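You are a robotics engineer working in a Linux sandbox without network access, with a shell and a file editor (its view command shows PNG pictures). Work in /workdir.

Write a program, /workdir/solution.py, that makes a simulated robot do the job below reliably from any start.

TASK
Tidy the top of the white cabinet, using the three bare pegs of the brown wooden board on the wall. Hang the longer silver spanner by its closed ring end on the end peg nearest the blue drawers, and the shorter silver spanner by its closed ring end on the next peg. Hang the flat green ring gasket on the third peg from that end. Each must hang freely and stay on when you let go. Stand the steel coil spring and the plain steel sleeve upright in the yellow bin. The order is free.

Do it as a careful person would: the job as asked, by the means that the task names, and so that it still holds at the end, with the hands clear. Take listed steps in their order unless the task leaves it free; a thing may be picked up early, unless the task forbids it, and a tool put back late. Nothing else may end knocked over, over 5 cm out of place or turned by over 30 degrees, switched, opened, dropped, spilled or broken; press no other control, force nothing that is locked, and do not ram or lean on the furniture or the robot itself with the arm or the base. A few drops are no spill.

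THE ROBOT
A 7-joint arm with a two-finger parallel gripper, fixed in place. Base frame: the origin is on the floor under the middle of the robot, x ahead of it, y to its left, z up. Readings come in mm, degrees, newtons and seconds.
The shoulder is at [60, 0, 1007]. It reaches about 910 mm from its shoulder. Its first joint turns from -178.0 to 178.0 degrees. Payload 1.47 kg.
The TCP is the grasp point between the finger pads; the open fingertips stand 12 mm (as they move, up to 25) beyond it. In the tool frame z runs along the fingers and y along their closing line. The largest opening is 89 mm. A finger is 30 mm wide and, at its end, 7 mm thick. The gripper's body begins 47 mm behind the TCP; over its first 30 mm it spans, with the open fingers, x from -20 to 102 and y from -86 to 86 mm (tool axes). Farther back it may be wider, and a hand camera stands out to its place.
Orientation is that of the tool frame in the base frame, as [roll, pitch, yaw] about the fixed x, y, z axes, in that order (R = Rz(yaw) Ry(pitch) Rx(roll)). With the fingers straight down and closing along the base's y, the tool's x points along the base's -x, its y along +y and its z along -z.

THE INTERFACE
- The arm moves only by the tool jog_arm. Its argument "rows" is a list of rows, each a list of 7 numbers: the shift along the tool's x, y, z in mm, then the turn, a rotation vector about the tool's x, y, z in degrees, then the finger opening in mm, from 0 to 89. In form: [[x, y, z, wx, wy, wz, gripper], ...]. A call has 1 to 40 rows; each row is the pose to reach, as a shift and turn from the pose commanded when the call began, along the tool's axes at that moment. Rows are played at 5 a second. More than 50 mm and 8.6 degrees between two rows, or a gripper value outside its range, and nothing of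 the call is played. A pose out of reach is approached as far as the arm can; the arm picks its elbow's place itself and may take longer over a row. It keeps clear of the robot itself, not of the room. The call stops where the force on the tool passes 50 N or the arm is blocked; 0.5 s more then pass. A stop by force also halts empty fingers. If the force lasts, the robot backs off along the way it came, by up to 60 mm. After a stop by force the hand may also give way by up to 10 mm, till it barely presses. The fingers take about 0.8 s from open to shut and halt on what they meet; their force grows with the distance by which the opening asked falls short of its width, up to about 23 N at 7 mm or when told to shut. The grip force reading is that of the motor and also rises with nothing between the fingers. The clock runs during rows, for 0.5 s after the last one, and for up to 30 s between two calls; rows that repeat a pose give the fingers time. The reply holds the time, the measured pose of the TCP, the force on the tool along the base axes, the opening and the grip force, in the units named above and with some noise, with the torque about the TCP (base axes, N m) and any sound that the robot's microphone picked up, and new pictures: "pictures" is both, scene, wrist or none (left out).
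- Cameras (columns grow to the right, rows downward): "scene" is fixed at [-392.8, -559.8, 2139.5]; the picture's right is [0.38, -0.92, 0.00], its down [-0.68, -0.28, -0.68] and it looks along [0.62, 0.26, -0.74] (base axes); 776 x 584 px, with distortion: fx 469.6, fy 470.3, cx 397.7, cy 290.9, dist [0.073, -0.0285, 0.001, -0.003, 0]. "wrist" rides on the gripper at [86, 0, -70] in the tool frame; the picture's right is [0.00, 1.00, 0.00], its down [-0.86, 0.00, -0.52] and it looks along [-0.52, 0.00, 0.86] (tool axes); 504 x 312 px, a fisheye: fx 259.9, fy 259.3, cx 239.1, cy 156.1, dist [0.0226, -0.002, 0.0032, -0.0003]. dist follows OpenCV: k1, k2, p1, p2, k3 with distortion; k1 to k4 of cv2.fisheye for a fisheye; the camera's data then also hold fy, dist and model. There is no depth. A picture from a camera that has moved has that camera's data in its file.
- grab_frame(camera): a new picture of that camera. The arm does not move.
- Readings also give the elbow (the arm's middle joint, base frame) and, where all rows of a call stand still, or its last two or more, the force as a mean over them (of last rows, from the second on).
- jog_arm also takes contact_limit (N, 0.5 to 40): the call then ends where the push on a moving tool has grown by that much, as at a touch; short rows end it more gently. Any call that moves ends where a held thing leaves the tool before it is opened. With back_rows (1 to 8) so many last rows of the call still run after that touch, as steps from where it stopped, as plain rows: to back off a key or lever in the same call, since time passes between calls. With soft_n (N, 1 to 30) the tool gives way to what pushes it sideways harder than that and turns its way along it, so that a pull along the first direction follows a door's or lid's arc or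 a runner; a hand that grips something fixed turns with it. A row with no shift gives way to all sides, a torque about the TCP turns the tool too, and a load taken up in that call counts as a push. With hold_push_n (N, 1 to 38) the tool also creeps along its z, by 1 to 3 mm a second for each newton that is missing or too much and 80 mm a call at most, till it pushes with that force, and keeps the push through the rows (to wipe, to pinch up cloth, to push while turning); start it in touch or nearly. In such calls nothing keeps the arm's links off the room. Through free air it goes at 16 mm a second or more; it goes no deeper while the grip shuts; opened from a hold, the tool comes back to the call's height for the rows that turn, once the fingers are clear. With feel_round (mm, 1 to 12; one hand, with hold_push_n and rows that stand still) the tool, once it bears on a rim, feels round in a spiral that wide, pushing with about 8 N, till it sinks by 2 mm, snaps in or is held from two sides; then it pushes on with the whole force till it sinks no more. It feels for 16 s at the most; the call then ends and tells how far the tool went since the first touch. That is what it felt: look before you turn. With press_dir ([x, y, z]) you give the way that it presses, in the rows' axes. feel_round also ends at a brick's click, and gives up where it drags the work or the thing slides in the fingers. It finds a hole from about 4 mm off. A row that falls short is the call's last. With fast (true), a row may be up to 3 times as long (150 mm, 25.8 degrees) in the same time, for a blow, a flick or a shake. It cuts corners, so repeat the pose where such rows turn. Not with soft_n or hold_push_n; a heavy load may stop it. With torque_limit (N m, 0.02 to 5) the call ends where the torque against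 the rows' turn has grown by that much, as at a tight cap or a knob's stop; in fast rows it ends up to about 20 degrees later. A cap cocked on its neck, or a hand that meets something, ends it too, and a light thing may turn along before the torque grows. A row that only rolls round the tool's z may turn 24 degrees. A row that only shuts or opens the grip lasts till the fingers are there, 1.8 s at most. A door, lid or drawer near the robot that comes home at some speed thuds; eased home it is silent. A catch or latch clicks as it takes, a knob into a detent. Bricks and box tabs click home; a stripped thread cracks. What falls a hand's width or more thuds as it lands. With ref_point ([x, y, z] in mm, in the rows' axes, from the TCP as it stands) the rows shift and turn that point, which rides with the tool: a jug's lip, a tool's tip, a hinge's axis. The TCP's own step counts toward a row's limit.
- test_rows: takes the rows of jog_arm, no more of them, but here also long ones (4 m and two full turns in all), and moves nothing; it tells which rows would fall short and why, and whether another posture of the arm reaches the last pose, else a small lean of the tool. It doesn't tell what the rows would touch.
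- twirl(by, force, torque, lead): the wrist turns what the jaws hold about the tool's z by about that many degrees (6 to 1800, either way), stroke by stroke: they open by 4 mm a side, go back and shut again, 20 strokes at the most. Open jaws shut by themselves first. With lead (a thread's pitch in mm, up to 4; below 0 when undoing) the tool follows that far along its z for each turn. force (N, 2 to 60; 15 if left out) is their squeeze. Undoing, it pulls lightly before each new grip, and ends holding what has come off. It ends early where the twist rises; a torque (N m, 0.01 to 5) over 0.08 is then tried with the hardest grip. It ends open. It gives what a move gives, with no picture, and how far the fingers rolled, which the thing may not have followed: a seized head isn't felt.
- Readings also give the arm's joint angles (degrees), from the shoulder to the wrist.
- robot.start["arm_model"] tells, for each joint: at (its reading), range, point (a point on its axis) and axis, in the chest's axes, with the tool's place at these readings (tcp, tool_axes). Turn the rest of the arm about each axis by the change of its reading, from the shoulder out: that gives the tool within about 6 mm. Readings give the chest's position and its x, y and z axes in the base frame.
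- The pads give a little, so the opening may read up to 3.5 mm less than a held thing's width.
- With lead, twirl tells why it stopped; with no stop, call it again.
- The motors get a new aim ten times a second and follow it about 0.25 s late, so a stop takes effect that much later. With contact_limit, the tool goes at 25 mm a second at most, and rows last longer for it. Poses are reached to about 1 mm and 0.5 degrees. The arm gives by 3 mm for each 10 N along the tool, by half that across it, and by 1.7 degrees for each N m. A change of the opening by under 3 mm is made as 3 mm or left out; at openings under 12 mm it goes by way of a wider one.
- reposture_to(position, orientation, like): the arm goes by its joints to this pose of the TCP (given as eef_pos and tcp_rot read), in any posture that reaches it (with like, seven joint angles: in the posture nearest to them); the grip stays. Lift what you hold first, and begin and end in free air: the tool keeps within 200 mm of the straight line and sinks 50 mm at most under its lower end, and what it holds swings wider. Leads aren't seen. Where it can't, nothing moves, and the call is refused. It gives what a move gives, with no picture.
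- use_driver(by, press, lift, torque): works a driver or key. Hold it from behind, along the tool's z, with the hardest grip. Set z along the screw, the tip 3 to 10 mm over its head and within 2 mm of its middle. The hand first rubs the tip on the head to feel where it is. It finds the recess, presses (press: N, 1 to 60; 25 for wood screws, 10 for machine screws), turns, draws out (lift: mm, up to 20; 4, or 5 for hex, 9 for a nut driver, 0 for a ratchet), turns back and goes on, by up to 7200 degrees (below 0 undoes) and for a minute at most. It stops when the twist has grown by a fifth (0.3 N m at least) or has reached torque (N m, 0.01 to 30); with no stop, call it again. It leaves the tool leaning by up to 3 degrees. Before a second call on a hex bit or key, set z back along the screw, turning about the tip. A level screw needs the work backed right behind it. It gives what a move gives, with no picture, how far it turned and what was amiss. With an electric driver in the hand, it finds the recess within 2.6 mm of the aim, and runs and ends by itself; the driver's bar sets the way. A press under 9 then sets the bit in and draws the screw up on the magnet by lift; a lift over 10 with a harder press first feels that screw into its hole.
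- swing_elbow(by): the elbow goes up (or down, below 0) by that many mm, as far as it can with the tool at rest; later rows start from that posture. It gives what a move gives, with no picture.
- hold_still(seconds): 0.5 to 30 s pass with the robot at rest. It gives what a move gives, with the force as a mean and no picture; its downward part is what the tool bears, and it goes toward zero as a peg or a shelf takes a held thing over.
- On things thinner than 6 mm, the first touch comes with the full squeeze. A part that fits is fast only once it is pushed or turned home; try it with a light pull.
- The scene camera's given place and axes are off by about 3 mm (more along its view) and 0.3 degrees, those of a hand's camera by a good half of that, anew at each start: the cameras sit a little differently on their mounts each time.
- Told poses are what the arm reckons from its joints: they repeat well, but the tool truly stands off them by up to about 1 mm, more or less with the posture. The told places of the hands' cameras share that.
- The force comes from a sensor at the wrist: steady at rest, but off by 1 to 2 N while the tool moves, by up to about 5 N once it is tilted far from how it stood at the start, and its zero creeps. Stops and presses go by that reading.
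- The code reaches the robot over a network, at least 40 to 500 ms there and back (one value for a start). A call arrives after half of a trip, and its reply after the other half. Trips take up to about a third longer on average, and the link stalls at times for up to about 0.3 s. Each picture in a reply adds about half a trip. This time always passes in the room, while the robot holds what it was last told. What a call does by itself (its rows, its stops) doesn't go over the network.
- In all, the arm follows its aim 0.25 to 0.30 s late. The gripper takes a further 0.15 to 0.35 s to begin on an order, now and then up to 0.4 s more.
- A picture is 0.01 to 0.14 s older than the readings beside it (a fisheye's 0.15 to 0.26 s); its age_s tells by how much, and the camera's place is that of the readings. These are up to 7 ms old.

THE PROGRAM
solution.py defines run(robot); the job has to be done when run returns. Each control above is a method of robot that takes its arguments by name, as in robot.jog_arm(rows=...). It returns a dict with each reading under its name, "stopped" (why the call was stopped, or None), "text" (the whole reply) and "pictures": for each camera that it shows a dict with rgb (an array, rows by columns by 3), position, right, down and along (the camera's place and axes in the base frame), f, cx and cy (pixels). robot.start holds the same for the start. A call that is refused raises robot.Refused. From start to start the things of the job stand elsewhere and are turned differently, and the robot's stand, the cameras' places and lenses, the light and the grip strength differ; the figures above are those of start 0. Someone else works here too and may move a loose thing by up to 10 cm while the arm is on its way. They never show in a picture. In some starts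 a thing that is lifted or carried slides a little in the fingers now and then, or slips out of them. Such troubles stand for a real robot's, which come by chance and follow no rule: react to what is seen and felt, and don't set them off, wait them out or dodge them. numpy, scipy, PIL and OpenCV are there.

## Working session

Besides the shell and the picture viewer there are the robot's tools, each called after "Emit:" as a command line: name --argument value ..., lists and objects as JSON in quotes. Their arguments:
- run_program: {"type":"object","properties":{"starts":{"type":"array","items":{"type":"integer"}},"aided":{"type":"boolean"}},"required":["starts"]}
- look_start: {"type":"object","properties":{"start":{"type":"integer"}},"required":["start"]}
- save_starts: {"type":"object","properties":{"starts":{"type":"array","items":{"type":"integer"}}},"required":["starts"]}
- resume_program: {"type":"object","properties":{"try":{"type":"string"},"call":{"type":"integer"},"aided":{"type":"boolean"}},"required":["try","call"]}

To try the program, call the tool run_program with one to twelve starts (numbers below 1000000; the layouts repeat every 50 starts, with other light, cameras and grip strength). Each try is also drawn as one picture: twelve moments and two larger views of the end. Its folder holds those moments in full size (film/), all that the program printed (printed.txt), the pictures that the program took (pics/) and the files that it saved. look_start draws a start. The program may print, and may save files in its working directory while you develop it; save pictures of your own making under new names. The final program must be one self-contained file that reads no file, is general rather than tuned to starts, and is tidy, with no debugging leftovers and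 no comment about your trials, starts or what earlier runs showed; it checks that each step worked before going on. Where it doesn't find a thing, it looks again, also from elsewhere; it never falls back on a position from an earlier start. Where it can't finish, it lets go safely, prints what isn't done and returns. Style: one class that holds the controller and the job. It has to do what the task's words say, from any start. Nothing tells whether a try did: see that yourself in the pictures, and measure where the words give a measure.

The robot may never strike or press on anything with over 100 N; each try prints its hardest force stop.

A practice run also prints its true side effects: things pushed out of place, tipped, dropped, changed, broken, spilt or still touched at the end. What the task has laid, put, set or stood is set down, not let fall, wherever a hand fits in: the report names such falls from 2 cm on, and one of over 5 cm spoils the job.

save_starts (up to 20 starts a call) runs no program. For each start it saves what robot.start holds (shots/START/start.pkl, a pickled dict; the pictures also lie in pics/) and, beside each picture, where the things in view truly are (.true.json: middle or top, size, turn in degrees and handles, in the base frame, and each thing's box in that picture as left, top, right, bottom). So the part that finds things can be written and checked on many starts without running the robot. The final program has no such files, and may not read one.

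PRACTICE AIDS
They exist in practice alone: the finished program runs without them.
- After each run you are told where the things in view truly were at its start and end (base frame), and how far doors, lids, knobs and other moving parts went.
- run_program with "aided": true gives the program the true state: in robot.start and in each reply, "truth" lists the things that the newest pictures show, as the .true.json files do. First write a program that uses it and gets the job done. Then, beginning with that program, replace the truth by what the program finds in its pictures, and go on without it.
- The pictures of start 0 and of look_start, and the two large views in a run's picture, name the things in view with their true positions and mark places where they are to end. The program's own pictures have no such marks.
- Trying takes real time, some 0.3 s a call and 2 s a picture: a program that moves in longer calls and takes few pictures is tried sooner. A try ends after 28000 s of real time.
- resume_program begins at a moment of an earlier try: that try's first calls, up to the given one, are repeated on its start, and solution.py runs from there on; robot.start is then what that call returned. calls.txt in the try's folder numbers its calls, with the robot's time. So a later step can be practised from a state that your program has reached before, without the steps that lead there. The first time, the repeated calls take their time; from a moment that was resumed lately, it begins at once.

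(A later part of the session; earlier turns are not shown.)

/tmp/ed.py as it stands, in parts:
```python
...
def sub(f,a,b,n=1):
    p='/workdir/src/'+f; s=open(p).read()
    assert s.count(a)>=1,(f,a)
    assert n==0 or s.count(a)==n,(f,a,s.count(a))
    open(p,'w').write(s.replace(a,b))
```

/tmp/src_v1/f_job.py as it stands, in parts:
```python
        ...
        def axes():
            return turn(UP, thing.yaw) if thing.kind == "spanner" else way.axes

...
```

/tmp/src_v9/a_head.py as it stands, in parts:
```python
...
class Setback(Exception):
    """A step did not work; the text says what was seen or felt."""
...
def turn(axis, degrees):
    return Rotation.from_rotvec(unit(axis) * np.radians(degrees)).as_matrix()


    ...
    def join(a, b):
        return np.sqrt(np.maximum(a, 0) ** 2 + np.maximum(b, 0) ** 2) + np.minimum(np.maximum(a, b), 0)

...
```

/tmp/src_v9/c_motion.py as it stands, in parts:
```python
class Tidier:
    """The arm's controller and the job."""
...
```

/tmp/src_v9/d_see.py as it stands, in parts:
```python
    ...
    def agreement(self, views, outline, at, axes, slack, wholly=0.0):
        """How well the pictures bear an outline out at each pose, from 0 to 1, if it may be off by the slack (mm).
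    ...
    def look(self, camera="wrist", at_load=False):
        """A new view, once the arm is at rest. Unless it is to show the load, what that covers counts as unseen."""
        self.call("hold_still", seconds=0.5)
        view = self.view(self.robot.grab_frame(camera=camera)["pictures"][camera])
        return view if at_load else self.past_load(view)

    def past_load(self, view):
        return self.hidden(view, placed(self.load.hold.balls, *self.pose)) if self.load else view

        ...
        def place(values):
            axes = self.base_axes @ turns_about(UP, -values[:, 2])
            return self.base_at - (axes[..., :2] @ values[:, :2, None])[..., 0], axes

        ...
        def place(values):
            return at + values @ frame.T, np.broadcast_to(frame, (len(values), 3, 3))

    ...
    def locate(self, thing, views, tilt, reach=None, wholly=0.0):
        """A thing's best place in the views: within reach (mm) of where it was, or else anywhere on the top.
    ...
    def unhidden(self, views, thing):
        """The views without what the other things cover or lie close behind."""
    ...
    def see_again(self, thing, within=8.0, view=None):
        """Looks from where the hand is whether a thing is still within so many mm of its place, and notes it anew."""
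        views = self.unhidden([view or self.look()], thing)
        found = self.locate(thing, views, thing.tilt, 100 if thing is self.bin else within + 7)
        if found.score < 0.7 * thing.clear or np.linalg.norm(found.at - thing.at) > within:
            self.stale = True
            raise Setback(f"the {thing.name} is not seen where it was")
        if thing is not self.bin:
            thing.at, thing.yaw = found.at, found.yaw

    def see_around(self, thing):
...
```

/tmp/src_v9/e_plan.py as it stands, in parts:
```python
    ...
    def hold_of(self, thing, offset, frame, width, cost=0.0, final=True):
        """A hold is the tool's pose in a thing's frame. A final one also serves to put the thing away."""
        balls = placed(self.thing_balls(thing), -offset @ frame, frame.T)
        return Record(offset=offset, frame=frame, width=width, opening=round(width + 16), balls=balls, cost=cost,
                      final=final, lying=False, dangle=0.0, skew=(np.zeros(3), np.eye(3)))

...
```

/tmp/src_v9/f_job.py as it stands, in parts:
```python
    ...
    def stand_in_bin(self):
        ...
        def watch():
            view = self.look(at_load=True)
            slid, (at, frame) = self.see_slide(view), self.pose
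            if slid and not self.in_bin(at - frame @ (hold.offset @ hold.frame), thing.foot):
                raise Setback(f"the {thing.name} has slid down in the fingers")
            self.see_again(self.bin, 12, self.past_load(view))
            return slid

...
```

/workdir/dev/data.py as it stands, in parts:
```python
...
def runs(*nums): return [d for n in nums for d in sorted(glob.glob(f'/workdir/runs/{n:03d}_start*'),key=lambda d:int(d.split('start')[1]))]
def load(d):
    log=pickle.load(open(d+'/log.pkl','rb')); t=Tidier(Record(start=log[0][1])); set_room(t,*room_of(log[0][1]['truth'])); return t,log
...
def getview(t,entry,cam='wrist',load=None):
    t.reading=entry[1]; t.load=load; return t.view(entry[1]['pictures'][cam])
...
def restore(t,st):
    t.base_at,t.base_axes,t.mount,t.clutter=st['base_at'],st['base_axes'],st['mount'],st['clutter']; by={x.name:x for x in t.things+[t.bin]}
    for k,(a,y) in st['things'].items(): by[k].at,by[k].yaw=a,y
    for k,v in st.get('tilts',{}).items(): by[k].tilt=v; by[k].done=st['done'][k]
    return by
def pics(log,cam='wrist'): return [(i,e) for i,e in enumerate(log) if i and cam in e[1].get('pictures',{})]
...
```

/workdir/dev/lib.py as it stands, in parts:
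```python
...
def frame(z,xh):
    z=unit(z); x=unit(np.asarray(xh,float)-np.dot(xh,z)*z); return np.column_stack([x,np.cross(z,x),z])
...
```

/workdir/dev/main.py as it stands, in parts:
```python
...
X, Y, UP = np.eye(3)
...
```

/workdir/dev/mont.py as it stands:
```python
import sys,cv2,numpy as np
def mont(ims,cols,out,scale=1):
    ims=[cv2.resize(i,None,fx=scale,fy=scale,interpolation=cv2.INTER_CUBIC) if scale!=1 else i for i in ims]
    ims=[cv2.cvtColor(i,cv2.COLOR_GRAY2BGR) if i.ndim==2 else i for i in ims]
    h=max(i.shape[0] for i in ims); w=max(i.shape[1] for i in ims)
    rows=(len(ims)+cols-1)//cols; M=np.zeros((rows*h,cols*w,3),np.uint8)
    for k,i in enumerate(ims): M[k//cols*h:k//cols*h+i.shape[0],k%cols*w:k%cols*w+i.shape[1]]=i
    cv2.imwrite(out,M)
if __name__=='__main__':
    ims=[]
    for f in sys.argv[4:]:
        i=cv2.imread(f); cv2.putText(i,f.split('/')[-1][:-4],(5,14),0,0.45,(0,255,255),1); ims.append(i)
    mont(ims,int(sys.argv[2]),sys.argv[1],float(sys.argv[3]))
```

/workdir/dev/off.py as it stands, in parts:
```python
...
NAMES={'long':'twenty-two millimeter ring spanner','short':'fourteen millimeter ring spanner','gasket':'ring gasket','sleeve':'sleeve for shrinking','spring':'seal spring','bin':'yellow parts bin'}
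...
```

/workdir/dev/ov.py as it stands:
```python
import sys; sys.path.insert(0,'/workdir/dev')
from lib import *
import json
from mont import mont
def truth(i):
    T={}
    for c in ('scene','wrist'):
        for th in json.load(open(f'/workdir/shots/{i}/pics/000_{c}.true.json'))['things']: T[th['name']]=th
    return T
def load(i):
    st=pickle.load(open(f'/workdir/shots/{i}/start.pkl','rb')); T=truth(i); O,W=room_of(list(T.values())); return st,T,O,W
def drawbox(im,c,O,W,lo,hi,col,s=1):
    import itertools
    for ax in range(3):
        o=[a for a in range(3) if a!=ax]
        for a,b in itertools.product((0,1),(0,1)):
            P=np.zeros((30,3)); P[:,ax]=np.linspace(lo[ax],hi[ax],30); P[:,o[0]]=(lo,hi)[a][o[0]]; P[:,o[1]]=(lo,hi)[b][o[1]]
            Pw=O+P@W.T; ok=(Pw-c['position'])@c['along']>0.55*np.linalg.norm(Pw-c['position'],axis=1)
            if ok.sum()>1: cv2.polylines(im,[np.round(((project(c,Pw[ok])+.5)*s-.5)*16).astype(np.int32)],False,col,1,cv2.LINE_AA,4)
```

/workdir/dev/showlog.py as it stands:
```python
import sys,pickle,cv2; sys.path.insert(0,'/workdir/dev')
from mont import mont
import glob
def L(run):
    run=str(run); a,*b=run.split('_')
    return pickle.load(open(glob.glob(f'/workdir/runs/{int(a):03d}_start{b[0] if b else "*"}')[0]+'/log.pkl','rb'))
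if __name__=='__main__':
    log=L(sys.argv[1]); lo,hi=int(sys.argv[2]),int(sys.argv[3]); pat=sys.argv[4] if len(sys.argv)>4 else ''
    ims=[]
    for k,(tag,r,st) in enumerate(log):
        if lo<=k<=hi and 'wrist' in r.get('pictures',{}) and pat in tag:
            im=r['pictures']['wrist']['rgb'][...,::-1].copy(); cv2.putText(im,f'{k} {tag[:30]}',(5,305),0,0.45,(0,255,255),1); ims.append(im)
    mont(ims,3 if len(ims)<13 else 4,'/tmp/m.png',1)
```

```bash
cd /workdir; cat dev/traced.py; cat dev/scen.py; cat dev/scen.json; ls runs | tail -30; cp -r src /tmp/src_v9
```

```text
"""Runs the real program and logs; truth, if given, is only logged and compared."""
import sys,os,time,pickle,traceback; sys.path.insert(0,'/workdir/dev')
os.environ['OMP_NUM_THREADS']='1'
from off import *
from lib import room_of
np.set_printoptions(precision=1,suppress=True,linewidth=200)
def stack(): return '>'.join(f.name for f in traceback.extract_stack() if f.filename.endswith('main.py') and f.name not in('run','tidy','call','put_away','take_next','<lambda>','<genexpr>','<listcomp>'))
class Proxy:
    def __init__(s,robot,t): s._r,s._t=robot,t
    def __getattr__(s,n): return getattr(s._r,n)
    def grab_frame(s,**kw):
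        r=s._r.grab_frame(**kw); s._t.keep(r); return r
class Traced(Tidier):
    def __init__(s,robot):
        s.log=[('start',robot.start,None)]; s.out=open('calls.log','w'); s.truth={}; s.first={}; super().__init__(Proxy(robot,s))
        s.room=room_of(robot.start['truth']) if 'truth' in robot.start else None
    def note(s,*a): print(*a,file=s.out,flush=True)
    def call(s,control,**kw):
        t0=time.time()
        try: return super().call(control,**kw)
        except s.robot.Refused as e: s.note('REFUSED',str(e)[:100]); raise
        finally:
            r=s.reading; s.log.append((stack(),r,s.state()))
            if control!='hold_still' or r['stopped']: s.note(len(s.log)-1,stack(),control[:3],len(kw.get('rows',())),'t',r['time'],'at',s.pose[0],'q',np.round(r['joint angles']).astype(int),'F',r['force'],'w',r['gripper_width'],r['stopped'] or '',r.get('sound') or '','real %.1f'%(time.time()-t0))
    def keep(s,r):
        s.log.append((stack(),{**s.reading,**r},s.state())); s.note(len(s.log)-1,stack(),list(r['pictures']))
        for k,n in NAMES.items():
            for x in r.get('truth',[]):
                if x['name']==n:
                    old=s.truth.get(k); s.truth[k]=x
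                    if old and not (s.load and s.load.thing is getattr(s,k)) and not s.first.pop(k,0) and np.linalg.norm(np.subtract(old['centre'],x['centre']))>8: s.note('   TRUTH moved',k,old['centre'],x['centre'],'tilt',x['tilt'])
        if s.load: s.first[[k for k in NAMES if getattr(s,k) is s.load.thing][0]]=1
    def state(s): return dict(base_at=s.base_at.copy(),base_axes=s.base_axes.copy(),mount=s.mount.copy(),clutter=list(s.clutter),load=s.load and (s.load.thing.name,s.load.hold.offset,s.load.hold.frame),things={x.name:(None if x.at is None else np.array(x.at),x.yaw) for x in s.things+[s.bin]},tilts={x.name:x.tilt for x in s.things},done={x.name:x.done for x in s.things})
    def fit(s,*a,**k):
        v,sc=super().fit(*a,**k); st=stack()
        if 'locate' not in st: s.note('   fit',st,'%.2f'%sc,v)
        return v,sc
    def locate(s,th,views,*a):
        f=super().locate(th,views,*a); k=[k for k in NAMES if getattr(s,k) is th][0]
        err=''
        if k in s.truth and th.kind=='tube':
            x=s.truth[k]; c=s.base_at+s.base_axes@np.array(x['centre']); mid=f.at+turn(UP,f.yaw)@turn(Y,f.tilt)[:,2]*th.height/2
            err=f"tilt {f.tilt:.0f}/{x['tilt']} err {mid-c}"+(f" {(f.yaw-x['yaw']-bearing(s.base_axes[:,0]))%180-90:.0f}" if f.tilt else '')
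        elif k in s.truth: T=true_pose(s,k,s.truth[k]); err=f'err {f.at-T[0]}'+(f' {(f.yaw-T[1]+180)%360-180:.1f}' if th.kind in('spanner','bin') else '')
        s.note('   locate',stack(),k,len(views),'%.2f'%f.score,f.at,'%.0f'%f.yaw,err); return f
    def see_slide(s,v):
        th=s.load.thing; k=[k for k in NAMES if getattr(s,k) is th][0]; x=s.truth.get(k); at,fr=s.pose; ax=fr@s.load.hold.frame.T
        if x: s.note('   slide true',(s.base_at+s.base_axes@np.array(x['centre'])-at)@ax+s.load.hold.offset-UP*th.height/2,'tilt',x['tilt'])
        r=super().see_slide(v)
        if r: s.note("SAY slid")
        return r
    def take(s,p):
        s.note('PLAN',p.thing.name,'tilt %.0f'%np.degrees(np.arccos(np.clip(-p.hold.frame[2,2],-1,1)))+('e' if abs(p.hold.frame[2,1])>.5 else 'f' if p.hold.frame[1,1]>0 else ''),'LYING' if p.thing.tilt else '','cost %.0f'%p.hold.cost,'merit %.0f'%p.merit,'park' if p.later else ''); super().take(p)
    def save(s): pickle.dump(s.log,open('log.pkl','wb'))
import main
def run(robot,cls=Traced):
    s=cls(robot); t0=time.time()
    def say(*a):
        print(*a,f'[{len(s.log)}]'); s.note('SAY',*a)
        if time.time()-t0>3300: raise RuntimeError('too long')
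    main.print=say
    try: s.run()
    finally: s.save(); print('real %.0fs robot %.0fs calls %d'%(time.time()-t0,s.reading['time'],len(s.log)))
import sys; sys.path.insert(0,'/workdir/dev')
from traced import *
from data import restore
from showlog import L
import json
def staged_ring(s):
    g=s.gasket; hold=s.hold_of(g,UP*(fingertip(0)+1),leaning(0,0),0); hold.opening=0
    w=s.best_way(s.options(g,hold,s.resting(g),6)); s.travel(w.joints); s.grip(0); s.jog(w.path); print('inside',s.grip(89)); s.jog(w.path[::-1])
    g.at=None; s.stale=True
    # to the pegs, as after a slip on the way
    s.look_at_pegs(90,2)
def staged_invert(s):
    th=s.sleeve
    if not th.tilt: th.tilt=180; th.at=th.at+UP*70
    sa,sr,sl=s.see_again,s.see_around,s.see_slide; s.see_again=s.see_around=lambda *a,**k:None
    while th.tilt:
        p=s.plan(th); p.later=p.later or s.holds(th)[0]; p.hold.width+=3.5*(th.tilt<170); s.take(p); s.park()
    s.see_again,s.see_around=sa,sr; s.stale=True
def staged_binlie(s,th,seed):
    rng=np.random.default_rng(seed); s.open_hand(); s.survey()
    if not th.tilt: hold=[h for h in s.holds(th) if abs(h.frame[2,2]+np.cos(np.radians(56)))<.01][0]; p=Record(thing=th,hold=hold,later=hold)
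    else: p=s.plan(th)
    s.take(p); A=turn(UP,s.bin.yaw)
    for _ in range(50):
        pl=[(s.bin.at+A@(rng.uniform(-50,50),rng.uniform(-20,20),85)-heading(y)*th.height/2,turn(UP,y)@turn(Y,90)@turn(UP,r),0) for y in rng.uniform(-180,180,3) for r in (-30,0,30)]
        w=s.best_way(s.options(th,s.load.hold,pl,0))
        if w: break
    s.travel(w.joints); s.jog(w.path); s.load=None; th.left_at=w.at; s.grip(70); s.jog(w.path[::-1]); s.stale=True
def run(robot):
    cfg=json.load(open('/workdir/dev/scen.json')); log=L(cfg['run'])
    robot.start['arm_model']=log[0][1]['arm_model']; s=Traced(robot)
    log_load=log[cfg['k']][2]['load']; restore(s,log[cfg['k']][2]); s.stale=False; s.surveys=1; s.opening=float(round(s.reading['gripper_width']))
    if 'views' in cfg: log=L(cfg['views'])
    robot.start['arm_model']=log[0][1]['arm_model']
    for e in log[:30]:
        if e[0].startswith('find_room>look_at_pegs>look') and e[1].get('pictures'): r=s.reading; s.reading=e[1]; s.board_views.append(s.view(e[1]['pictures']['wrist'])); s.reading=r
    del log
    t0=time.time()
    def say(*a):
        print(*a,f'[{len(s.log)}]'); s.note('SAY',*a)
        if time.time()-t0>cfg.get('limit',1500): raise RuntimeError('too long')
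    main.print=say
    try:
        exec(cfg['setup']); say('STAGED'); say(s.tidy()); s.let_go()
    finally: s.save()
{"run":"47_109","k":331,"limit":1500,"setup":"n,off,fr=log_load; th=s.sleeve; h=s.hold_of(th,off,fr,44); s.opening=33.5; s.load=Record(thing=th,hold=h,first_hold=h,later=None,width=42.9,sources=[],tries=0); th.left_at=s.pose[0]"}
035_start39
036_start39
037_start39
038_start39
039_start39
040_start39
041_start32
041_start81
041_start83
041_start84
041_start86
041_start87
041_start88
041_start89
042_start86
043_start86
044_start86
045_start86
046_start86
047_start100
047_start101
047_start102
047_start103
047_start104
047_start105
047_start106
047_start107
047_start108
047_start109
048_start109
```

```bash
cd /workdir; grep -h "locate" runs/047_start*/calls.log runs/048*/calls.log | grep " bin " | grep stand_in_bin | awk '{$1="";$2=""; print}' | head -80; grep -E "SAY|slide true|TRUTH|locate.* bin " runs/048_start109/calls.log | cut -c1-170 | head -40
```

```text
  bin 1 0.47 [ 119. -948.9 900. ] 84 err [-1.4 -1.6 0. ] -0.8
  bin 1 0.40 [ 119.3 -950.8 900. ] 85 err [-1.1 -3.4 0. ] -0.1
  bin 1 0.48 [ 119.6 -948.6 900. ] 85 err [-0.8 -1.3 0. ] -0.5
  bin 1 0.44 [ 122.6 -950.8 900. ] 85 err [ 2.2 -3.4 0. ] 0.1
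  bin 1 0.43 [ 16.8 -1193.7 900. ] 64 err [ 1.7 -4.7 0. ] 0.2
  bin 1 0.40 [ 16.8 -1193.1 900. ] 64 err [ 1.7 -4.1 0. ] -0.0
  bin 1 0.45 [ 13.2 -1191.7 900. ] 64 err [-1.9 -2.7 0. ] -0.2
  bin 1 0.44 [ 15.8 -1193.7 900. ] 65 err [ 0.8 -4.7 0. ] 0.6
  bin 1 0.50 [ 114.8 -987. 900. ] 3 err [-1.5 1.6 0. ] -0.0
  bin 1 0.40 [ 116.5 -988.9 900. ] 3 err [ 0.2 -0.2 0. ] -0.1
  bin 1 0.45 [ 114.8 -986.4 900. ] 4 err [-1.5 2.3 0. ] 0.6
  bin 1 0.31 [ 115.2 -987.2 900. ] 5 err [-1. 1.5 0. ] 2.1
  bin 1 0.46 [ 73.7 -1069.5 900. ] -186 err [3.7 0.6 0. ] 0.2
  bin 1 0.38 [ 71.6 -1072. 900. ] -187 err [ 1.7 -1.9 0. ] -0.5
  bin 1 0.54 [ 73.7 -1071.5 900. ] -185 err [ 3.7 -1.5 0. ] 1.0
  bin 1 0.50 [ 71.5 -1071.8 900. ] -186 err [ 1.5 -1.8 0. ] 0.5
  bin 1 0.43 [ 271.5 -988.4 900. ] 2 err [ 0.4 -0.1 0. ] 0.3
  bin 1 0.46 [ 267.7 -989.7 900. ] 1 err [-3.4 -1.4 0. ] -1.0
  bin 1 0.39 [ 262.6 -988.1 900. ] 2 err [-8.5 0.2 0. ] 0.1
  bin 1 0.41 [ 268.8 -989.3 900. ] 1 err [-2.3 -1.1 0. ] -1.1
  bin 1 0.47 [ 27.6 -1185. 900. ] 19 err [0.4 0.4 0. ] -0.3
  bin 1 0.43 [ 28.7 -1188.6 900. ] 19 err [ 1.5 -3.2 0. ] 0.4
  bin 1 0.53 [ 26.5 -1183.9 900. ] 19 err [-0.7 1.5 0. ] 0.2
  bin 1 0.48 [ 26.3 -1188.2 900. ] 20 err [-0.9 -2.9 0. ] 0.9
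  bin 1 0.46 [ 65.5 -1106.5 900. ] -100 err [0.1 2.7 0. ] -0.8
  bin 1 0.49 [ 64.6 -1106.4 900. ] -99 err [-0.8 2.8 0. ] 0.2
  bin 1 0.39 [ 67.9 -1109.2 900. ] -100 err [2.3 0.1 0. ] -0.5
  bin 1 0.35 [ 65.2 -1107.5 900. ] -101 err [-0.4 1.8 0. ] -1.6
  bin 1 0.48 [ 57.6 -1186.1 900. ] 144 err [ 1.9 -3.1 0. ] -0.8
  bin 1 0.42 [ 54.9 -1185.4 900. ] 145 err [-0.7 -2.5 0. ] -0.4
  bin 1 0.41 [ 57.7 -1188.9 900. ] 145 err [ 2.1 -5.9 0. ] 0.3
  bin 1 0.40 [ 55.8 -1186.5 900. ] 145 err [ 0.2 -3.5 0. ] -0.3
  bin 1 0.50 [ 234.4 -967.2 900. ] 79 err [-1.5 -0.2 0. ] 0.5
  bin 1 0.47 [ 237.1 -969.7 900. ] 79 err [ 1.2 -2.7 0. ] -0.0
  bin 1 0.46 [ 234.3 -967.8 900. ] 79 err [-2.3 -1.5 0. ] -0.0
  bin 1 0.44 [ 233.3 -970.4 900. ] 79 err [-3.3 -4.2 0. ] 0.3
  bin 1 0.49 [ 244.8 -988.6 900. ] 99 err [-0.2 -2.2 0. ] -0.0
  bin 1 0.49 [ 248.3 -988.7 900. ] 98 err [ 3.3 -2.4 0. ] -0.6
  bin 1 0.46 [ 245.2 -988.2 900. ] 98 err [ 0. -2.1 0. ] 0.3
  bin 1 0.47 [ 304.6 -961.5 900. ] 90 err [ 0.2 -0.1 0. ] 0.1
  bin 1 0.47 [ 307.6 -963.7 900. ] 90 err [ 3.1 -2.3 0. ] 0.5
  bin 1 0.47 [ 245.2 -987.9 900. ] 98 err [ 0. -1.7 0. ] 0.3
  bin 1 0.42 [ 245.5 -986.5 900. ] 98 err [ 0.3 -0.3 0. ] 0.3
  bin 1 0.48 [ 244.4 -988.4 900. ] 99 err [-0.8 -2.2 0. ] 0.9
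  bin 1 0.54 [ 244.8 -988.1 900. ] 99 err [-0.4 -1.9 0. ] 0.9
  bin 1 0.45 [ 264.9 -985.1 900. ] 101 err [-0.6 -2.4 0. ] 0.3
SAY STAGED
   slide true [0.6 0.1 0. ] tilt 0
   locate stand_in_bin>set_down>watch>see_again bin 1 0.47 [ 245.2 -987.9  900. ] 98 err [ 0.  -1.7  0. ] 0.3
   slide true [0.4 0.2 0.2] tilt 0
   locate stand_in_bin>set_down>go_in>watch>see_again bin 1 0.42 [ 245.5 -986.5  900. ] 98 err [ 0.3 -0.3  0. ] 0.3
   slide true [ 0.1 -0.  -0.4] tilt 0
   locate stand_in_bin>set_down>go_in>watch>see_again bin 1 0.48 [ 244.4 -988.4  900. ] 99 err [-0.8 -2.2  0. ] 0.9
   slide true [ 0.7  0.3 -4.9] tilt 0
   locate stand_in_bin>set_down>go_in>watch>see_again bin 1 0.54 [ 244.8 -988.1  900. ] 99 err [-0.4 -1.9  0. ] 0.9
   TRUTH moved spring [373.0, -752.0, 929.0] [389.0, -762.0, 929.0] tilt 0
   TRUTH moved bin [329.0, -762.0, 935.0] [346.0, -774.0, 935.0] tilt 0
   slide true [ 0.6  0.9 -5.2] tilt 0
   locate stand_in_bin>set_down>go_in>watch>see_again bin 1 0.45 [ 264.9 -985.1  900. ] 101 err [-0.6 -2.4  0. ] 0.3
SAY Setback: the yellow bin is not seen where it was.
SAY Setback: the sleeve left the fingers.
   locate survey>search bin 5 0.62 [ 266.6 -982.3  900. ] 101 err [1.3 0.7 0. ] -0.4
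SAY Setback: the sleeve is not found.
   locate survey>search bin 5 0.63 [ 266.2 -982.6  900. ] 100 err [1.  0.6 0. ] -1.0
SAY Setback: the sleeve is not found.
   locate survey>search bin 5 0.62 [ 266.8 -982.6  900. ] 101 err [1.2 0.3 0. ] -0.2
SAY Setback: the sleeve is not found.
SAY False
```

```bash
cd /workdir; cat > /tmp/carry.py <<'E'
import re,glob,sys
import numpy as np
for f in sorted(glob.glob('/workdir/runs/047_start*/calls.log')+glob.glob('/workdir/runs/041_start*/calls.log')):
    cur=[];out=[]
    for l in open(f):
        if l.startswith('PLAN'): name=l.split()[1]
        m=re.match(r'(\d+) (\S+) (\w+) (\d+) t ([\d.]+) at \[([^\]]*)\]',l)
        if not m: continue
        st=m[2]; p=np.array(m[6].split(),float); t=float(m[5])
        if st.startswith('stand_in_bin>set_down>travel'): cur.append((t,p))
        else:
            if cur:
                P=np.array([last[1]]+[c[1] for c in cur]); out.append('%s %.0fs len %.0f/%.0f z %.0f-%.0f-%.0f'%(name,cur[-1][0]-last[0],np.linalg.norm(np.diff(P,axis=0),axis=1).sum(),np.linalg.norm(P[0]-P[-1]),P[0,2],P[:,2].max(),P[-1,2])); cur=[]
            last=(t,p)
    print(f.split('/')[-2],' | '.join(out))
E
python /tmp/carry.py
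```

```text
041_start32 coil 10s len 159/156 z 1038-1043-1043 | sleeve 14s len 365/358 z 1057-1063-1063
041_start81 coil 7s len 145/143 z 1038-1043-1042 | sleeve 27s len 1350/423 z 1068-1143-1072
041_start83 sleeve 9s len 281/260 z 1070-1092-1073 | coil 6s len 106/105 z 1038-1044-1043
041_start84 sleeve 9s len 323/311 z 1060-1062-1062 | coil 13s len 266/253 z 1052-1057-1056
041_start86 sleeve 14s len 237/222 z 1070-1074-1074 | coil 15s len 514/488 z 1057-1072-1060
041_start87 coil 6s len 156/154 z 1057-1062-1062 | sleeve 5s len 173/173 z 1069-1069-1062 | sleeve 10s len 262/246 z 1059-1079-1063
041_start88 sleeve 9s len 260/257 z 1058-1066-1063 | coil 6s len 160/157 z 1052-1057-1056
041_start89 coil 6s len 256/255 z 1039-1043-1043 | sleeve 9s len 338/310 z 1070-1076-1073
047_start100 sleeve 9s len 239/215 z 1059-1091-1063 | coil 9s len 125/42 z 1057-1076-1061
047_start101 coil 9s len 214/208 z 1039-1058-1042 | sleeve 16s len 502/493 z 1068-1081-1073
047_start102 sleeve 8s len 124/122 z 1059-1063-1063 | coil 5s len 176/175 z 1052-1057-1057
047_start103 sleeve 7s len 222/220 z 1070-1074-1074 | coil 13s len 278/54 z 1056-1098-1061
047_start104 coil 10s len 290/279 z 1058-1081-1062 | sleeve 11s len 264/254 z 1066-1070-1070
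047_start105 sleeve 12s len 471/461 z 1070-1073-1073 | coil 11s len 363/362 z 1057-1063-1062
047_start106 sleeve 14s len 425/403 z 1069-1086-1074 | coil 10s len 351/343 z 1053-1079-1057
047_start107 sleeve 13s len 406/375 z 1059-1066-1063 | coil 12s len 372/363 z 1053-1065-1056
047_start108 coil 5s len 68/67 z 1039-1042-1042 | sleeve 12s len 252/247 z 1070-1072-1072
047_start109 coil 7s len 183/181 z 1037-1042-1042 | sleeve 4s len 225/225 z 1070-1083-1083 | sleeve 12s len 227/168 z 1070-1137-1074 | sleeve 12s len 179/174 z 1034-1062-1062
```

```bash
cd /workdir; cat > /tmp/e1.py <<'E'
exec(open('/tmp/ed.py').read())
sub('d_see.py','''        views = self.unhidden([view or self.look()], thing)
        found = self.locate(thing, views, thing.tilt, 100 if thing is self.bin else within + 7)
        if found.score < 0.7 * thing.clear or np.linalg.norm(found.at - thing.at) > within:
            self.stale = True
            raise Setback(f"the {thing.name} is not seen where it was")
        if thing is not self.bin:
            thing.at, thing.yaw = found.at, found.yaw
''','''        found = self.locate(thing, self.unhidden([view or self.look()], thing), thing.tilt, within + 7)
        if found.score < 0.7 * thing.clear or np.linalg.norm(found.at - thing.at) > within:
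            self.stale = True
            raise Setback(f"the {thing.name} is not seen where it was")
        thing.at, thing.yaw = found.at, found.yaw

    def see_bin(self, view):
        """Looks whether the bin is still in its place. If it is clearly seen elsewhere, so is what stands in it."""
        found = self.locate(self.bin, self.unhidden([view], self.bin), 0, 100)
        moved = np.linalg.norm(found.at - self.bin.at) > 12
        if found.score < (0.9 if moved else 0.7) * self.bin.clear:
            self.stale = True
            raise Setback(f"the {self.bin.name} is not seen where it was")
        if moved:
            for tube in filter(lambda tube: tube.done, (self.sleeve, self.spring)):
                tube.at = found.at + turn(UP, found.yaw - self.bin.yaw) @ (tube.at - self.bin.at)
            self.bin.at, self.bin.yaw = found.at, found.yaw
            raise Setback(f"the {self.bin.name} has been moved")
''')
sub('f_job.py',"self.see_again(self.bin, 12, self.past_load(view))","self.see_bin(self.past_load(view))")
E
python /tmp/e1.py; python dev/off.py; cat /tmp/stub.py; grep -n "see_again" src/*.py; cat solution.py
```

```text
import sys; sys.path.insert(0,'/workdir/dev')
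from traced import run
src/d_see.py:319:    def see_again(self, thing, within=8.0, view=None):
src/d_see.py:346:        self.see_again(thing, view=view)
src/f_job.py:101:        self.see_again(thing, 30)
src/f_job.py:143:        self.see_again(thing, 25)
import sys; sys.path.insert(0,'/workdir/dev')
from scen import run
```

```bash
cd /workdir; ls runs/048_start109; head -5 runs/048_start109/calls.txt; grep -n "" runs/048_start109/calls.txt | sed -n '325,335p' | cut -c1-150; head -3 runs/048_start109/calls.log | cut -c1-200
```

```text
calls.log
calls.txt
film
film.png
log.pkl
pics
printed.txt
solution.py
1 1.1 s hold_still
2 1.3 s grab_frame
3 6.3 s reposture_to
4 7.8 s reposture_to
5 10.0 s reposture_to
325:325 617.4 s hold_still
326:326 617.6 s grab_frame
327:327 618.8 s jog_arm
328:328 620.9 s jog_arm
329:329 624.0 s jog_arm
330:330 625.1 s hold_still
331:331 625.3 s grab_frame
332:332 627.6 s jog_arm
333:333 628.6 s reposture_to
334:334 629.6 s reposture_to
335:335 630.9 s reposture_to
SAY STAGED
1 stand_in_bin>set_down>travel>get_to>sweep>in_halves>sweep>in_halves>sweep>jog jog 5 t 627.6 at [ -26.1 -925.9 1119.7] q [-130  -22   42  126   65   41  -64] F [0.6, -0.6, -3.3] w 42.9   real 2.5
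2 stand_in_bin>set_down>travel>get_to>sweep>in_halves>sweep>in_halves>sweep rep 0 t 628.6 at [ -25.4 -925.9 1119.8] q [-125  -21   38  126   62   38  -62] F [-0.4, -1.2, -3.4] w 42.9   real 1.1
```

Emit:
resume_program --try "047_start109" --call 331 --aided true

```text
start 109: the program ran to its end; ended at 744 s after 76 calls; force stops 0; side effects: none; picture: runs/049_start109/film.png
truly, at the start (base frame, mm): twenty-two millimeter ring spanner middle [427.0, -341.0, 903.0], turned -45.0 degrees; seal ring board sixth peg top [827.0, 84.0, 1404.0], turned -135.0 degrees; fourteen millimeter ring spanner middle [307.0, -376.0, 903.0], turned 124.0 degrees; seal ring board fifth peg top [735.0, 176.0, 1404.0], turned -135.0 degrees; ring gasket middle [192.0, -457.0, 901.0], turned -78.0 degrees; seal ring board fourth peg top [643.0, 268.0, 1404.0], turned -135.0 degrees; seal spring middle [417.0, -584.0, 925.0], turned -61.0 degrees; yellow parts bin middle [329.0, -762.0, 935.0], turned 144.0 degrees; sleeve for shrinking middle [633.0, -535.0, 935.0], turned 138.0 degrees; o-ring middle [552.0, 361.0, 1379.0], turned 135.0 degrees; o-ring middle [563.0, 372.0, 1379.0], turned 135.0 degrees
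truly, at the end (base frame, mm): twenty-two millimeter ring spanner middle [829.0, 86.0, 1267.0], turned -10.0 degrees; seal ring board sixth peg top [827.0, 84.0, 1404.0], turned -135.0 degrees; fourteen millimeter ring spanner middle [737.0, 178.0, 1311.0], turned -32.0 degrees; seal ring board fifth peg top [735.0, 176.0, 1404.0], turned -135.0 degrees; ring gasket middle [641.0, 266.0, 1374.0], turned -45.0 degrees; seal ring board fourth peg top [643.0, 268.0, 1404.0], turned -135.0 degrees; seal spring middle [368.0, -754.0, 929.0], turned -53.0 degrees; yellow parts bin middle [324.0, -763.0, 935.0], turned 141.0 degrees; sleeve for shrinking middle [296.0, -765.0, 939.0], turned -177.0 degrees; o-ring drawer bank number nineteen drawer middle [616.0, -421.0, 1441.0], slid to 0.0 (shut 0.0, open 158.0); o-ring drawer bank number twenty-five drawer middle [616.0, -421.0, 1346.0], slid to 0.0 (shut 0.0, open 158.0); o-ring drawer bank number thirteen drawer middle [616.0, -421.0, 1536.0], slid to 0.0 (shut 0.0, open 158.0); o-ring drawer bank number thirty-one drawer middle [616.0, -421.0, 1251.0], slid to 0.0 (shut 0.0, open 158.0); o-ring drawer bank number seven drawer middle [616.0, -421.0, 1631.0], slid to 0.0 (shut 0.0, open 158.0); o-ring middle [552.0, 361.0, 1379.0], turned 135.0 degrees; o-ring middle [563.0, 372.0, 1379.0], turned 135.0 degrees
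truly, parts that move: seal parts cabinet carbon rings drawer slides from 0 (shut) to 396 (open) mm: 0 at the start, 0 to 0 on the way, 0 at the end; o-ring drawer bank number thirty-three drawer slides from 0 (shut) to 158 (open) mm: 0 at the start, 0 to 0 on the way, 0 at the end; o-ring drawer bank number thirty-four drawer slides from 0 (shut) to 158 (open) mm: 0 at the start, 0 to 0 on the way, 0 at the end; o-ring drawer bank number thirty-two drawer slides from 0 (shut) to 158 (open) mm: 0 at the start, 0 to 0 on the way, 0 at the end; o-ring drawer bank number twenty-seven drawer slides from 0 (shut) to 158 (open) mm: 0 at the start, 0 to 0 on the way, 0 at the end; o-ring drawer bank number twenty-eight drawer slides from 0 (shut) to 158 (open) mm: 0 at the start, 0 to 0 on the way, 0 at the end; o-ring drawer bank number thirty-five drawer slides from 0 (shut) to 158 (open) mm: 0 at the start, 0 to 0 on the way, 0 at the end; o-ring drawer bank number twenty-nine drawer slides from 0 (shut) to 158 (open) mm: 0 at the start, 0 to 0 on the way, 0 at the end
STAGED [1]
Setback: the sleeve is not seen where it belongs. [49]
True [77]
```

```bash
cd /workdir; grep -E "SAY|slide true|TRUTH|locate" runs/049_start109/calls.log | cut -c1-170 | head -40
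```

```text
SAY STAGED
   slide true [ 0.3  0.8 -0.1] tilt 0
   locate stand_in_bin>set_down>watch>see_bin bin 1 0.46 [ 245.8 -987.8  900. ] 98 err [ 0.6 -1.6  0. ] 0.1
   slide true [ 0.5  0.2 -0.1] tilt 1
   locate stand_in_bin>set_down>go_in>watch>see_bin bin 1 0.43 [ 244.9 -987.   900. ] 98 err [-0.3 -0.8  0. ] 0.1
   slide true [0.2 0.6 0. ] tilt 0
   locate stand_in_bin>set_down>go_in>watch>see_bin bin 1 0.48 [ 244.8 -987.2  900. ] 99 err [-0.4 -1.   0. ] 0.7
   slide true [ 0.3 -0.3 -4.8] tilt 0
   locate stand_in_bin>set_down>go_in>watch>see_bin bin 1 0.54 [ 244.3 -988.1  900. ] 99 err [-0.9 -1.9  0. ] 0.7
   TRUTH moved bin [329.0, -762.0, 935.0] [336.0, -767.0, 935.0] tilt 0
   slide true [ 1.   0.4 -4.3] tilt 1
   locate stand_in_bin>set_down>go_in>watch>see_bin bin 1 0.50 [ 252.2 -987.   900. ] 100 err [-1.3 -2.2  0. ] -0.3
   slide true [ 0.4  0.2 -4.4] tilt 0
   locate stand_in_bin>set_down>go_in>watch>see_bin bin 1 0.45 [ 252.2 -987.   900. ] 99 err [-1.3 -2.2  0. ] -0.6
   TRUTH moved spring [379.0, -756.0, 929.0] [368.0, -754.0, 929.0] tilt 0
   TRUTH moved bin [336.0, -767.0, 935.0] [324.0, -763.0, 935.0] tilt 0
   slide true [-7.8  0.5 -1.2] tilt 26
   locate stand_in_bin>set_down>go_in>watch>see_bin bin 1 0.44 [ 245.1 -992.6  900. ] 96 err [ 2.6 -2.2  0. ] 0.4
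   slide true [-8.3  0.7 -1.2] tilt 27
   locate stand_in_bin>set_down>go_in>watch>see_bin bin 1 0.46 [ 245.7 -993.6  900. ] 96 err [ 3.2 -3.1  0. ] 0.5
   locate stand_in_bin>confirm>seen_done sleeve 1 0.26 [  232.5 -1015.6   904. ] 3 tilt 0/0 err [8. 0. 0.]
   locate stand_in_bin>confirm>seen_done sleeve 1 0.24 [  232.5 -1014.8   904. ] 3 tilt 0/0 err [8.  0.8 0. ]
   locate stand_in_bin>confirm>seen_done sleeve 1 0.22 [  233.1 -1017.3   904. ] 3 tilt 0/0 err [ 8.5 -1.6  0. ]
   locate stand_in_bin>confirm>seen_done sleeve 1 0.25 [  250.2 -1011.6   904. ] 3 tilt 0/0 err [25.6  4.   0. ]
SAY Setback: the sleeve is not seen where it belongs.
   locate survey>search bin 5 0.61 [ 242.6 -990.6  900. ] 95 err [-0.2 -0.2  0. ] -0.6
   locate survey>search sleeve 5 0.41 [  223.8 -1016.    904. ] 0 tilt 0/0 err [-1.1 -0.4  0. ]
   locate survey>search sleeve 5 0.39 [  224.8 -1016.    974. ] 0 tilt 180/0 err [-0.1 -0.4  0. ] 42
   locate survey>search sleeve 5 0.29 [ 228.3 -875.   930. ] -75 tilt 94/0 err [ 12.5 106.8 -11.3] -33
   locate survey>search sleeve 6 0.47 [  223.8 -1016.    904. ] 0 tilt 0/0 err [-1.1 -0.4  0. ]
   locate survey>search sleeve 6 0.40 [  224.8 -1015.    974. ] 0 tilt 180/0 err [-0.1  0.6  0. ] 42
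   locate survey>search spring 6 0.51 [ 266.8 -958.   904. ] 0 tilt 0/0 err [-1.2 -1.1  0. ]
   locate confirm>seen_done sleeve 1 0.47 [  223.8 -1016.2   904. ] 0 tilt 0/0 err [-1.1 -0.6  0. ]
   locate confirm>seen_done spring 1 0.50 [ 266.8 -958.   904. ] 0 tilt 0/0 err [-1.2 -1.1  0. ]
SAY True
```

```bash
cd /workdir; cat dev/data.py | head -50; cat dev/showlog.py | head -20; ls runs/047_start10*/log.pkl | wc -l; df -h /workdir | tail -1; nproc
```

```text
import sys,glob,pickle; sys.path.insert(0,'/workdir/dev')
from off import *
from lib import room_of
from mont import mont
def runs(*nums): return [d for n in nums for d in sorted(glob.glob(f'/workdir/runs/{n:03d}_start*'),key=lambda d:int(d.split('start')[1]))]
def load(d):
    log=pickle.load(open(d+'/log.pkl','rb')); t=Tidier(Record(start=log[0][1])); set_room(t,*room_of(log[0][1]['truth'])); return t,log
def truths(t,r): return {k:true_pose(t,k,x) for k,n in NAMES.items() for x in r.get('truth',[]) if x['name']==n}
def getview(t,entry,cam='wrist',load=None):
    t.reading=entry[1]; t.load=load; return t.view(entry[1]['pictures'][cam])
def draw(t,view,outline,at,axes,s=2,im=None,col=(0,0,255),gain=1):
    if im is None:
        im=cv2.resize(np.clip(view.rgb[...,::-1]*float(gain),0,255).astype(np.uint8),None,fx=s,fy=s,interpolation=cv2.INTER_CUBIC)
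        m=cv2.resize((view.depth<1e5).astype(np.uint8),None,fx=s,fy=s,interpolation=cv2.INTER_NEAREST)
        cv2.drawContours(im,cv2.findContours(m,cv2.RETR_LIST,cv2.CHAIN_APPROX_SIMPLE)[0],-1,(255,128,0),1)
    eye,cam=t.camera(view)
    if axes is None: axes=UP
    if axes.ndim==1: axes=aim(axes,at-eye+1e-6)
    for look,sm in outline:
        P=at+sm[:,0]@axes.T; ok=(((P-eye)*(sm[:,2]@axes.T)).sum(1)<=0)&(((P-eye)*(sm[:,3]@axes.T)).sum(1)>=0)
        u,v=pixels(view,(P[ok]-eye)@cam)
        for a,b in zip(u,v):
            if abs(a)<2000 and abs(b)<2000: cv2.circle(im,(int(((a+.5)*s-.5)*16),int(((b+.5)*s-.5)*16)),16,col,-1,cv2.LINE_AA,4)
    return im
def restore(t,st):
    t.base_at,t.base_axes,t.mount,t.clutter=st['base_at'],st['base_axes'],st['mount'],st['clutter']; by={x.name:x for x in t.things+[t.bin]}
    for k,(a,y) in st['things'].items(): by[k].at,by[k].yaw=a,y
    for k,v in st.get('tilts',{}).items(): by[k].tilt=v; by[k].done=st['done'][k]
    return by
def pics(log,cam='wrist'): return [(i,e) for i,e in enumerate(log) if i and cam in e[1].get('pictures',{})]
def rectified(t,v,at,axes,xr,yr,z,s=5):
    xs=np.arange(*xr,1/s); ys=np.arange(*yr,1/s); P=np.stack(np.meshgrid(xs,ys,[z]),-1)[:,:,0]@axes.T+at; eye,cam=t.camera(v)
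    u,w=pixels(v,(P-eye)@cam); return cv2.remap(v.rgb[...,::-1].copy(),u.astype(np.float32),w.astype(np.float32),cv2.INTER_CUBIC)
import sys,pickle,cv2; sys.path.insert(0,'/workdir/dev')
from mont import mont
import glob
def L(run):
    run=str(run); a,*b=run.split('_')
    return pickle.load(open(glob.glob(f'/workdir/runs/{int(a):03d}_start{b[0] if b else "*"}')[0]+'/log.pkl','rb'))
if __name__=='__main__':
    log=L(sys.argv[1]); lo,hi=int(sys.argv[2]),int(sys.argv[3]); pat=sys.argv[4] if len(sys.argv)>4 else ''
    ims=[]
    for k,(tag,r,st) in enumerate(log):
        if lo<=k<=hi and 'wrist' in r.get('pictures',{}) and pat in tag:
            im=r['pictures']['wrist']['rgb'][...,::-1].copy(); cv2.putText(im,f'{k} {tag[:30]}',(5,305),0,0.45,(0,255,255),1); ims.append(im)
    mont(ims,3 if len(ims)<13 else 4,'/tmp/m.png',1)
10
/dev/vda        252G  7.1G   75G   9% /
2
```

```bash
cd /workdir; cat > /tmp/sl.py <<'E'
import sys; sys.path.insert(0,'/workdir/dev')
from data import *
np.set_printoptions(precision=1,suppress=True)
rows=[]
for d in runs(47,48,49):
    log=pickle.load(open(d+'/log.pkl','rb'))
    if 'arm_model' not in log[0][1]: continue
    t=Tidier(Record(start=log[0][1]))
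    out=[]
    for i,e in pics(log):
        st=e[2]
        if not st['load'] or st['load'][0] not in('sleeve','coil spring') or not ('watch' in e[0] or e[0].startswith('take>look')): continue
        by=restore(t,st); th=by[st['load'][0]]; hold=t.hold_of(th,*st['load'][1:],44)
        v=getview(t,e); at,frame=t.pose; axes=frame@hold.frame.T
        x=[x for x in e[1].get('truth',[]) if x['name']==NAMES['sleeve' if th is t.sleeve else 'spring']]
        if not x: continue
        true=(t.base_at+t.base_axes@np.array(x[0]['centre'])-at)@axes+hold.offset-UP*th.height/2
        slides=np.arange(-4,43,1.0)
        shifts=np.array(list(product(-slides,np.arange(-6,6.1,.75),np.arange(-2,2.1,.5))))[:,(1,2,0)]
        sc=t.agreement([v],[("plain",arc(UP*(th.height-1),th.outer,36))],at+(shifts-hold.offset)@axes.T,np.tile(axes[:,2],(len(shifts),1)),0).reshape(len(slides),-1).max(1)
        first=np.argmax(sc>.7*sc.max()); pk=first+np.argmax(sc[first:first+6])
        out.append('%s %.0f/%.0f/%.0f(%.2f)%s'%(th.name[:2],-true[2],slides[first],slides[pk],sc.max(),'T%d'%x[0]['tilt'] if x[0]['tilt']>4 else ''))
    print(d.split('/')[-1],' '.join(out),flush=True)
E
python /tmp/sl.py
```

```text
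047_start100 sl 0/-4/-1(0.56) sl 0/-4/-1(0.48) sl 0/-4/-3(0.54) co -0/1/6(0.59) co -0/-4/1(0.54) co -0/0/4(0.56)
047_start101 co -0/1/5(0.55) co -0/-3/0(0.53) co 0/-4/1(0.55) sl 0/-2/0(0.75) sl 0/-3/-3(0.68) sl 0/-2/-2(0.68)
047_start102 sl -0/-3/-1(0.65) sl -0/-4/0(0.59) sl 0/-3/-1(0.59) co -0/3/5(0.62) co -0/-4/1(0.56) co -0/-4/0(0.56) co -0/-4/-1(0.53)
047_start103 sl -0/-3/-2(0.73) sl -0/-3/-1(0.73) sl -0/-3/1(0.71) co 1/3/5(0.68) co 1/0/5(0.60) co 1/0/3(0.62)
047_start104 co -0/2/6(0.62) co -1/3/6(0.63) co -0/-4/1(0.53) sl -0/-2/-1(0.62) sl -1/-4/-3(0.58) sl -0/-4/-2(0.59)
047_start105 sl -0/-2/0(0.66) sl 1/-4/0(0.68) sl 0/-3/0(0.69) co 0/-2/2(0.54) co 0/-4/0(0.53) co 1/-2/1(0.58)
047_start106 sl -0/-2/0(0.72) sl 0/-4/0(0.69) sl -0/-4/0(0.70) co -0/-4/1(0.55)T180 co -1/-4/0(0.59)T180 co -0/-4/1(0.60)T180
047_start107 sl -1/-4/0(0.60) sl 1/-4/-1(0.58) sl 3/-1/1(0.67) co -0/1/3(0.57) co -1/-4/-3(0.57) co -0/-4/-2(0.55) co 1/-4/-2(0.49)
047_start108 co 0/1/2(0.65) co -0/0/2(0.64) co -1/0/5(0.61) sl -0/-1/0(0.77) sl -1/-2/0(0.75) sl 0/-4/-1(0.70)
047_start109 co -0/1/3(0.62) co 1/1/4(0.62) co -0/1/5(0.60) sl 0/-2/-1(0.76) sl 0/-2/0(0.74) sl -0/-2/-1(0.73) sl -1/-3/-3(0.68) sl -1/-4/-2(0.69)
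048_start109 sl -0/-2/0(0.76) sl -0/-2/0(0.76) sl 0/-2/0(0.76) sl 5/4/6(0.77) sl 5/2/7(0.78)
049_start109 sl 0/-2/0(0.74) sl 0/-2/0(0.75) sl -0/-1/0(0.76) sl 5/4/6(0.78) sl 4/0/2(0.77) sl 4/0/2(0.65) sl 1/-3/0(0.52)T26 sl 1/-4/-2(0.56)T27
```

```bash
cd /workdir; cp /tmp/stub.py solution.py; cp -r src /tmp/src_v10; python dev/off.py; awk 'length>120' dev/main.py | wc -l; python -m pyflakes dev/main.py 2>&1 | head
```

```text
0
python3.13: No module named pyflakes
```

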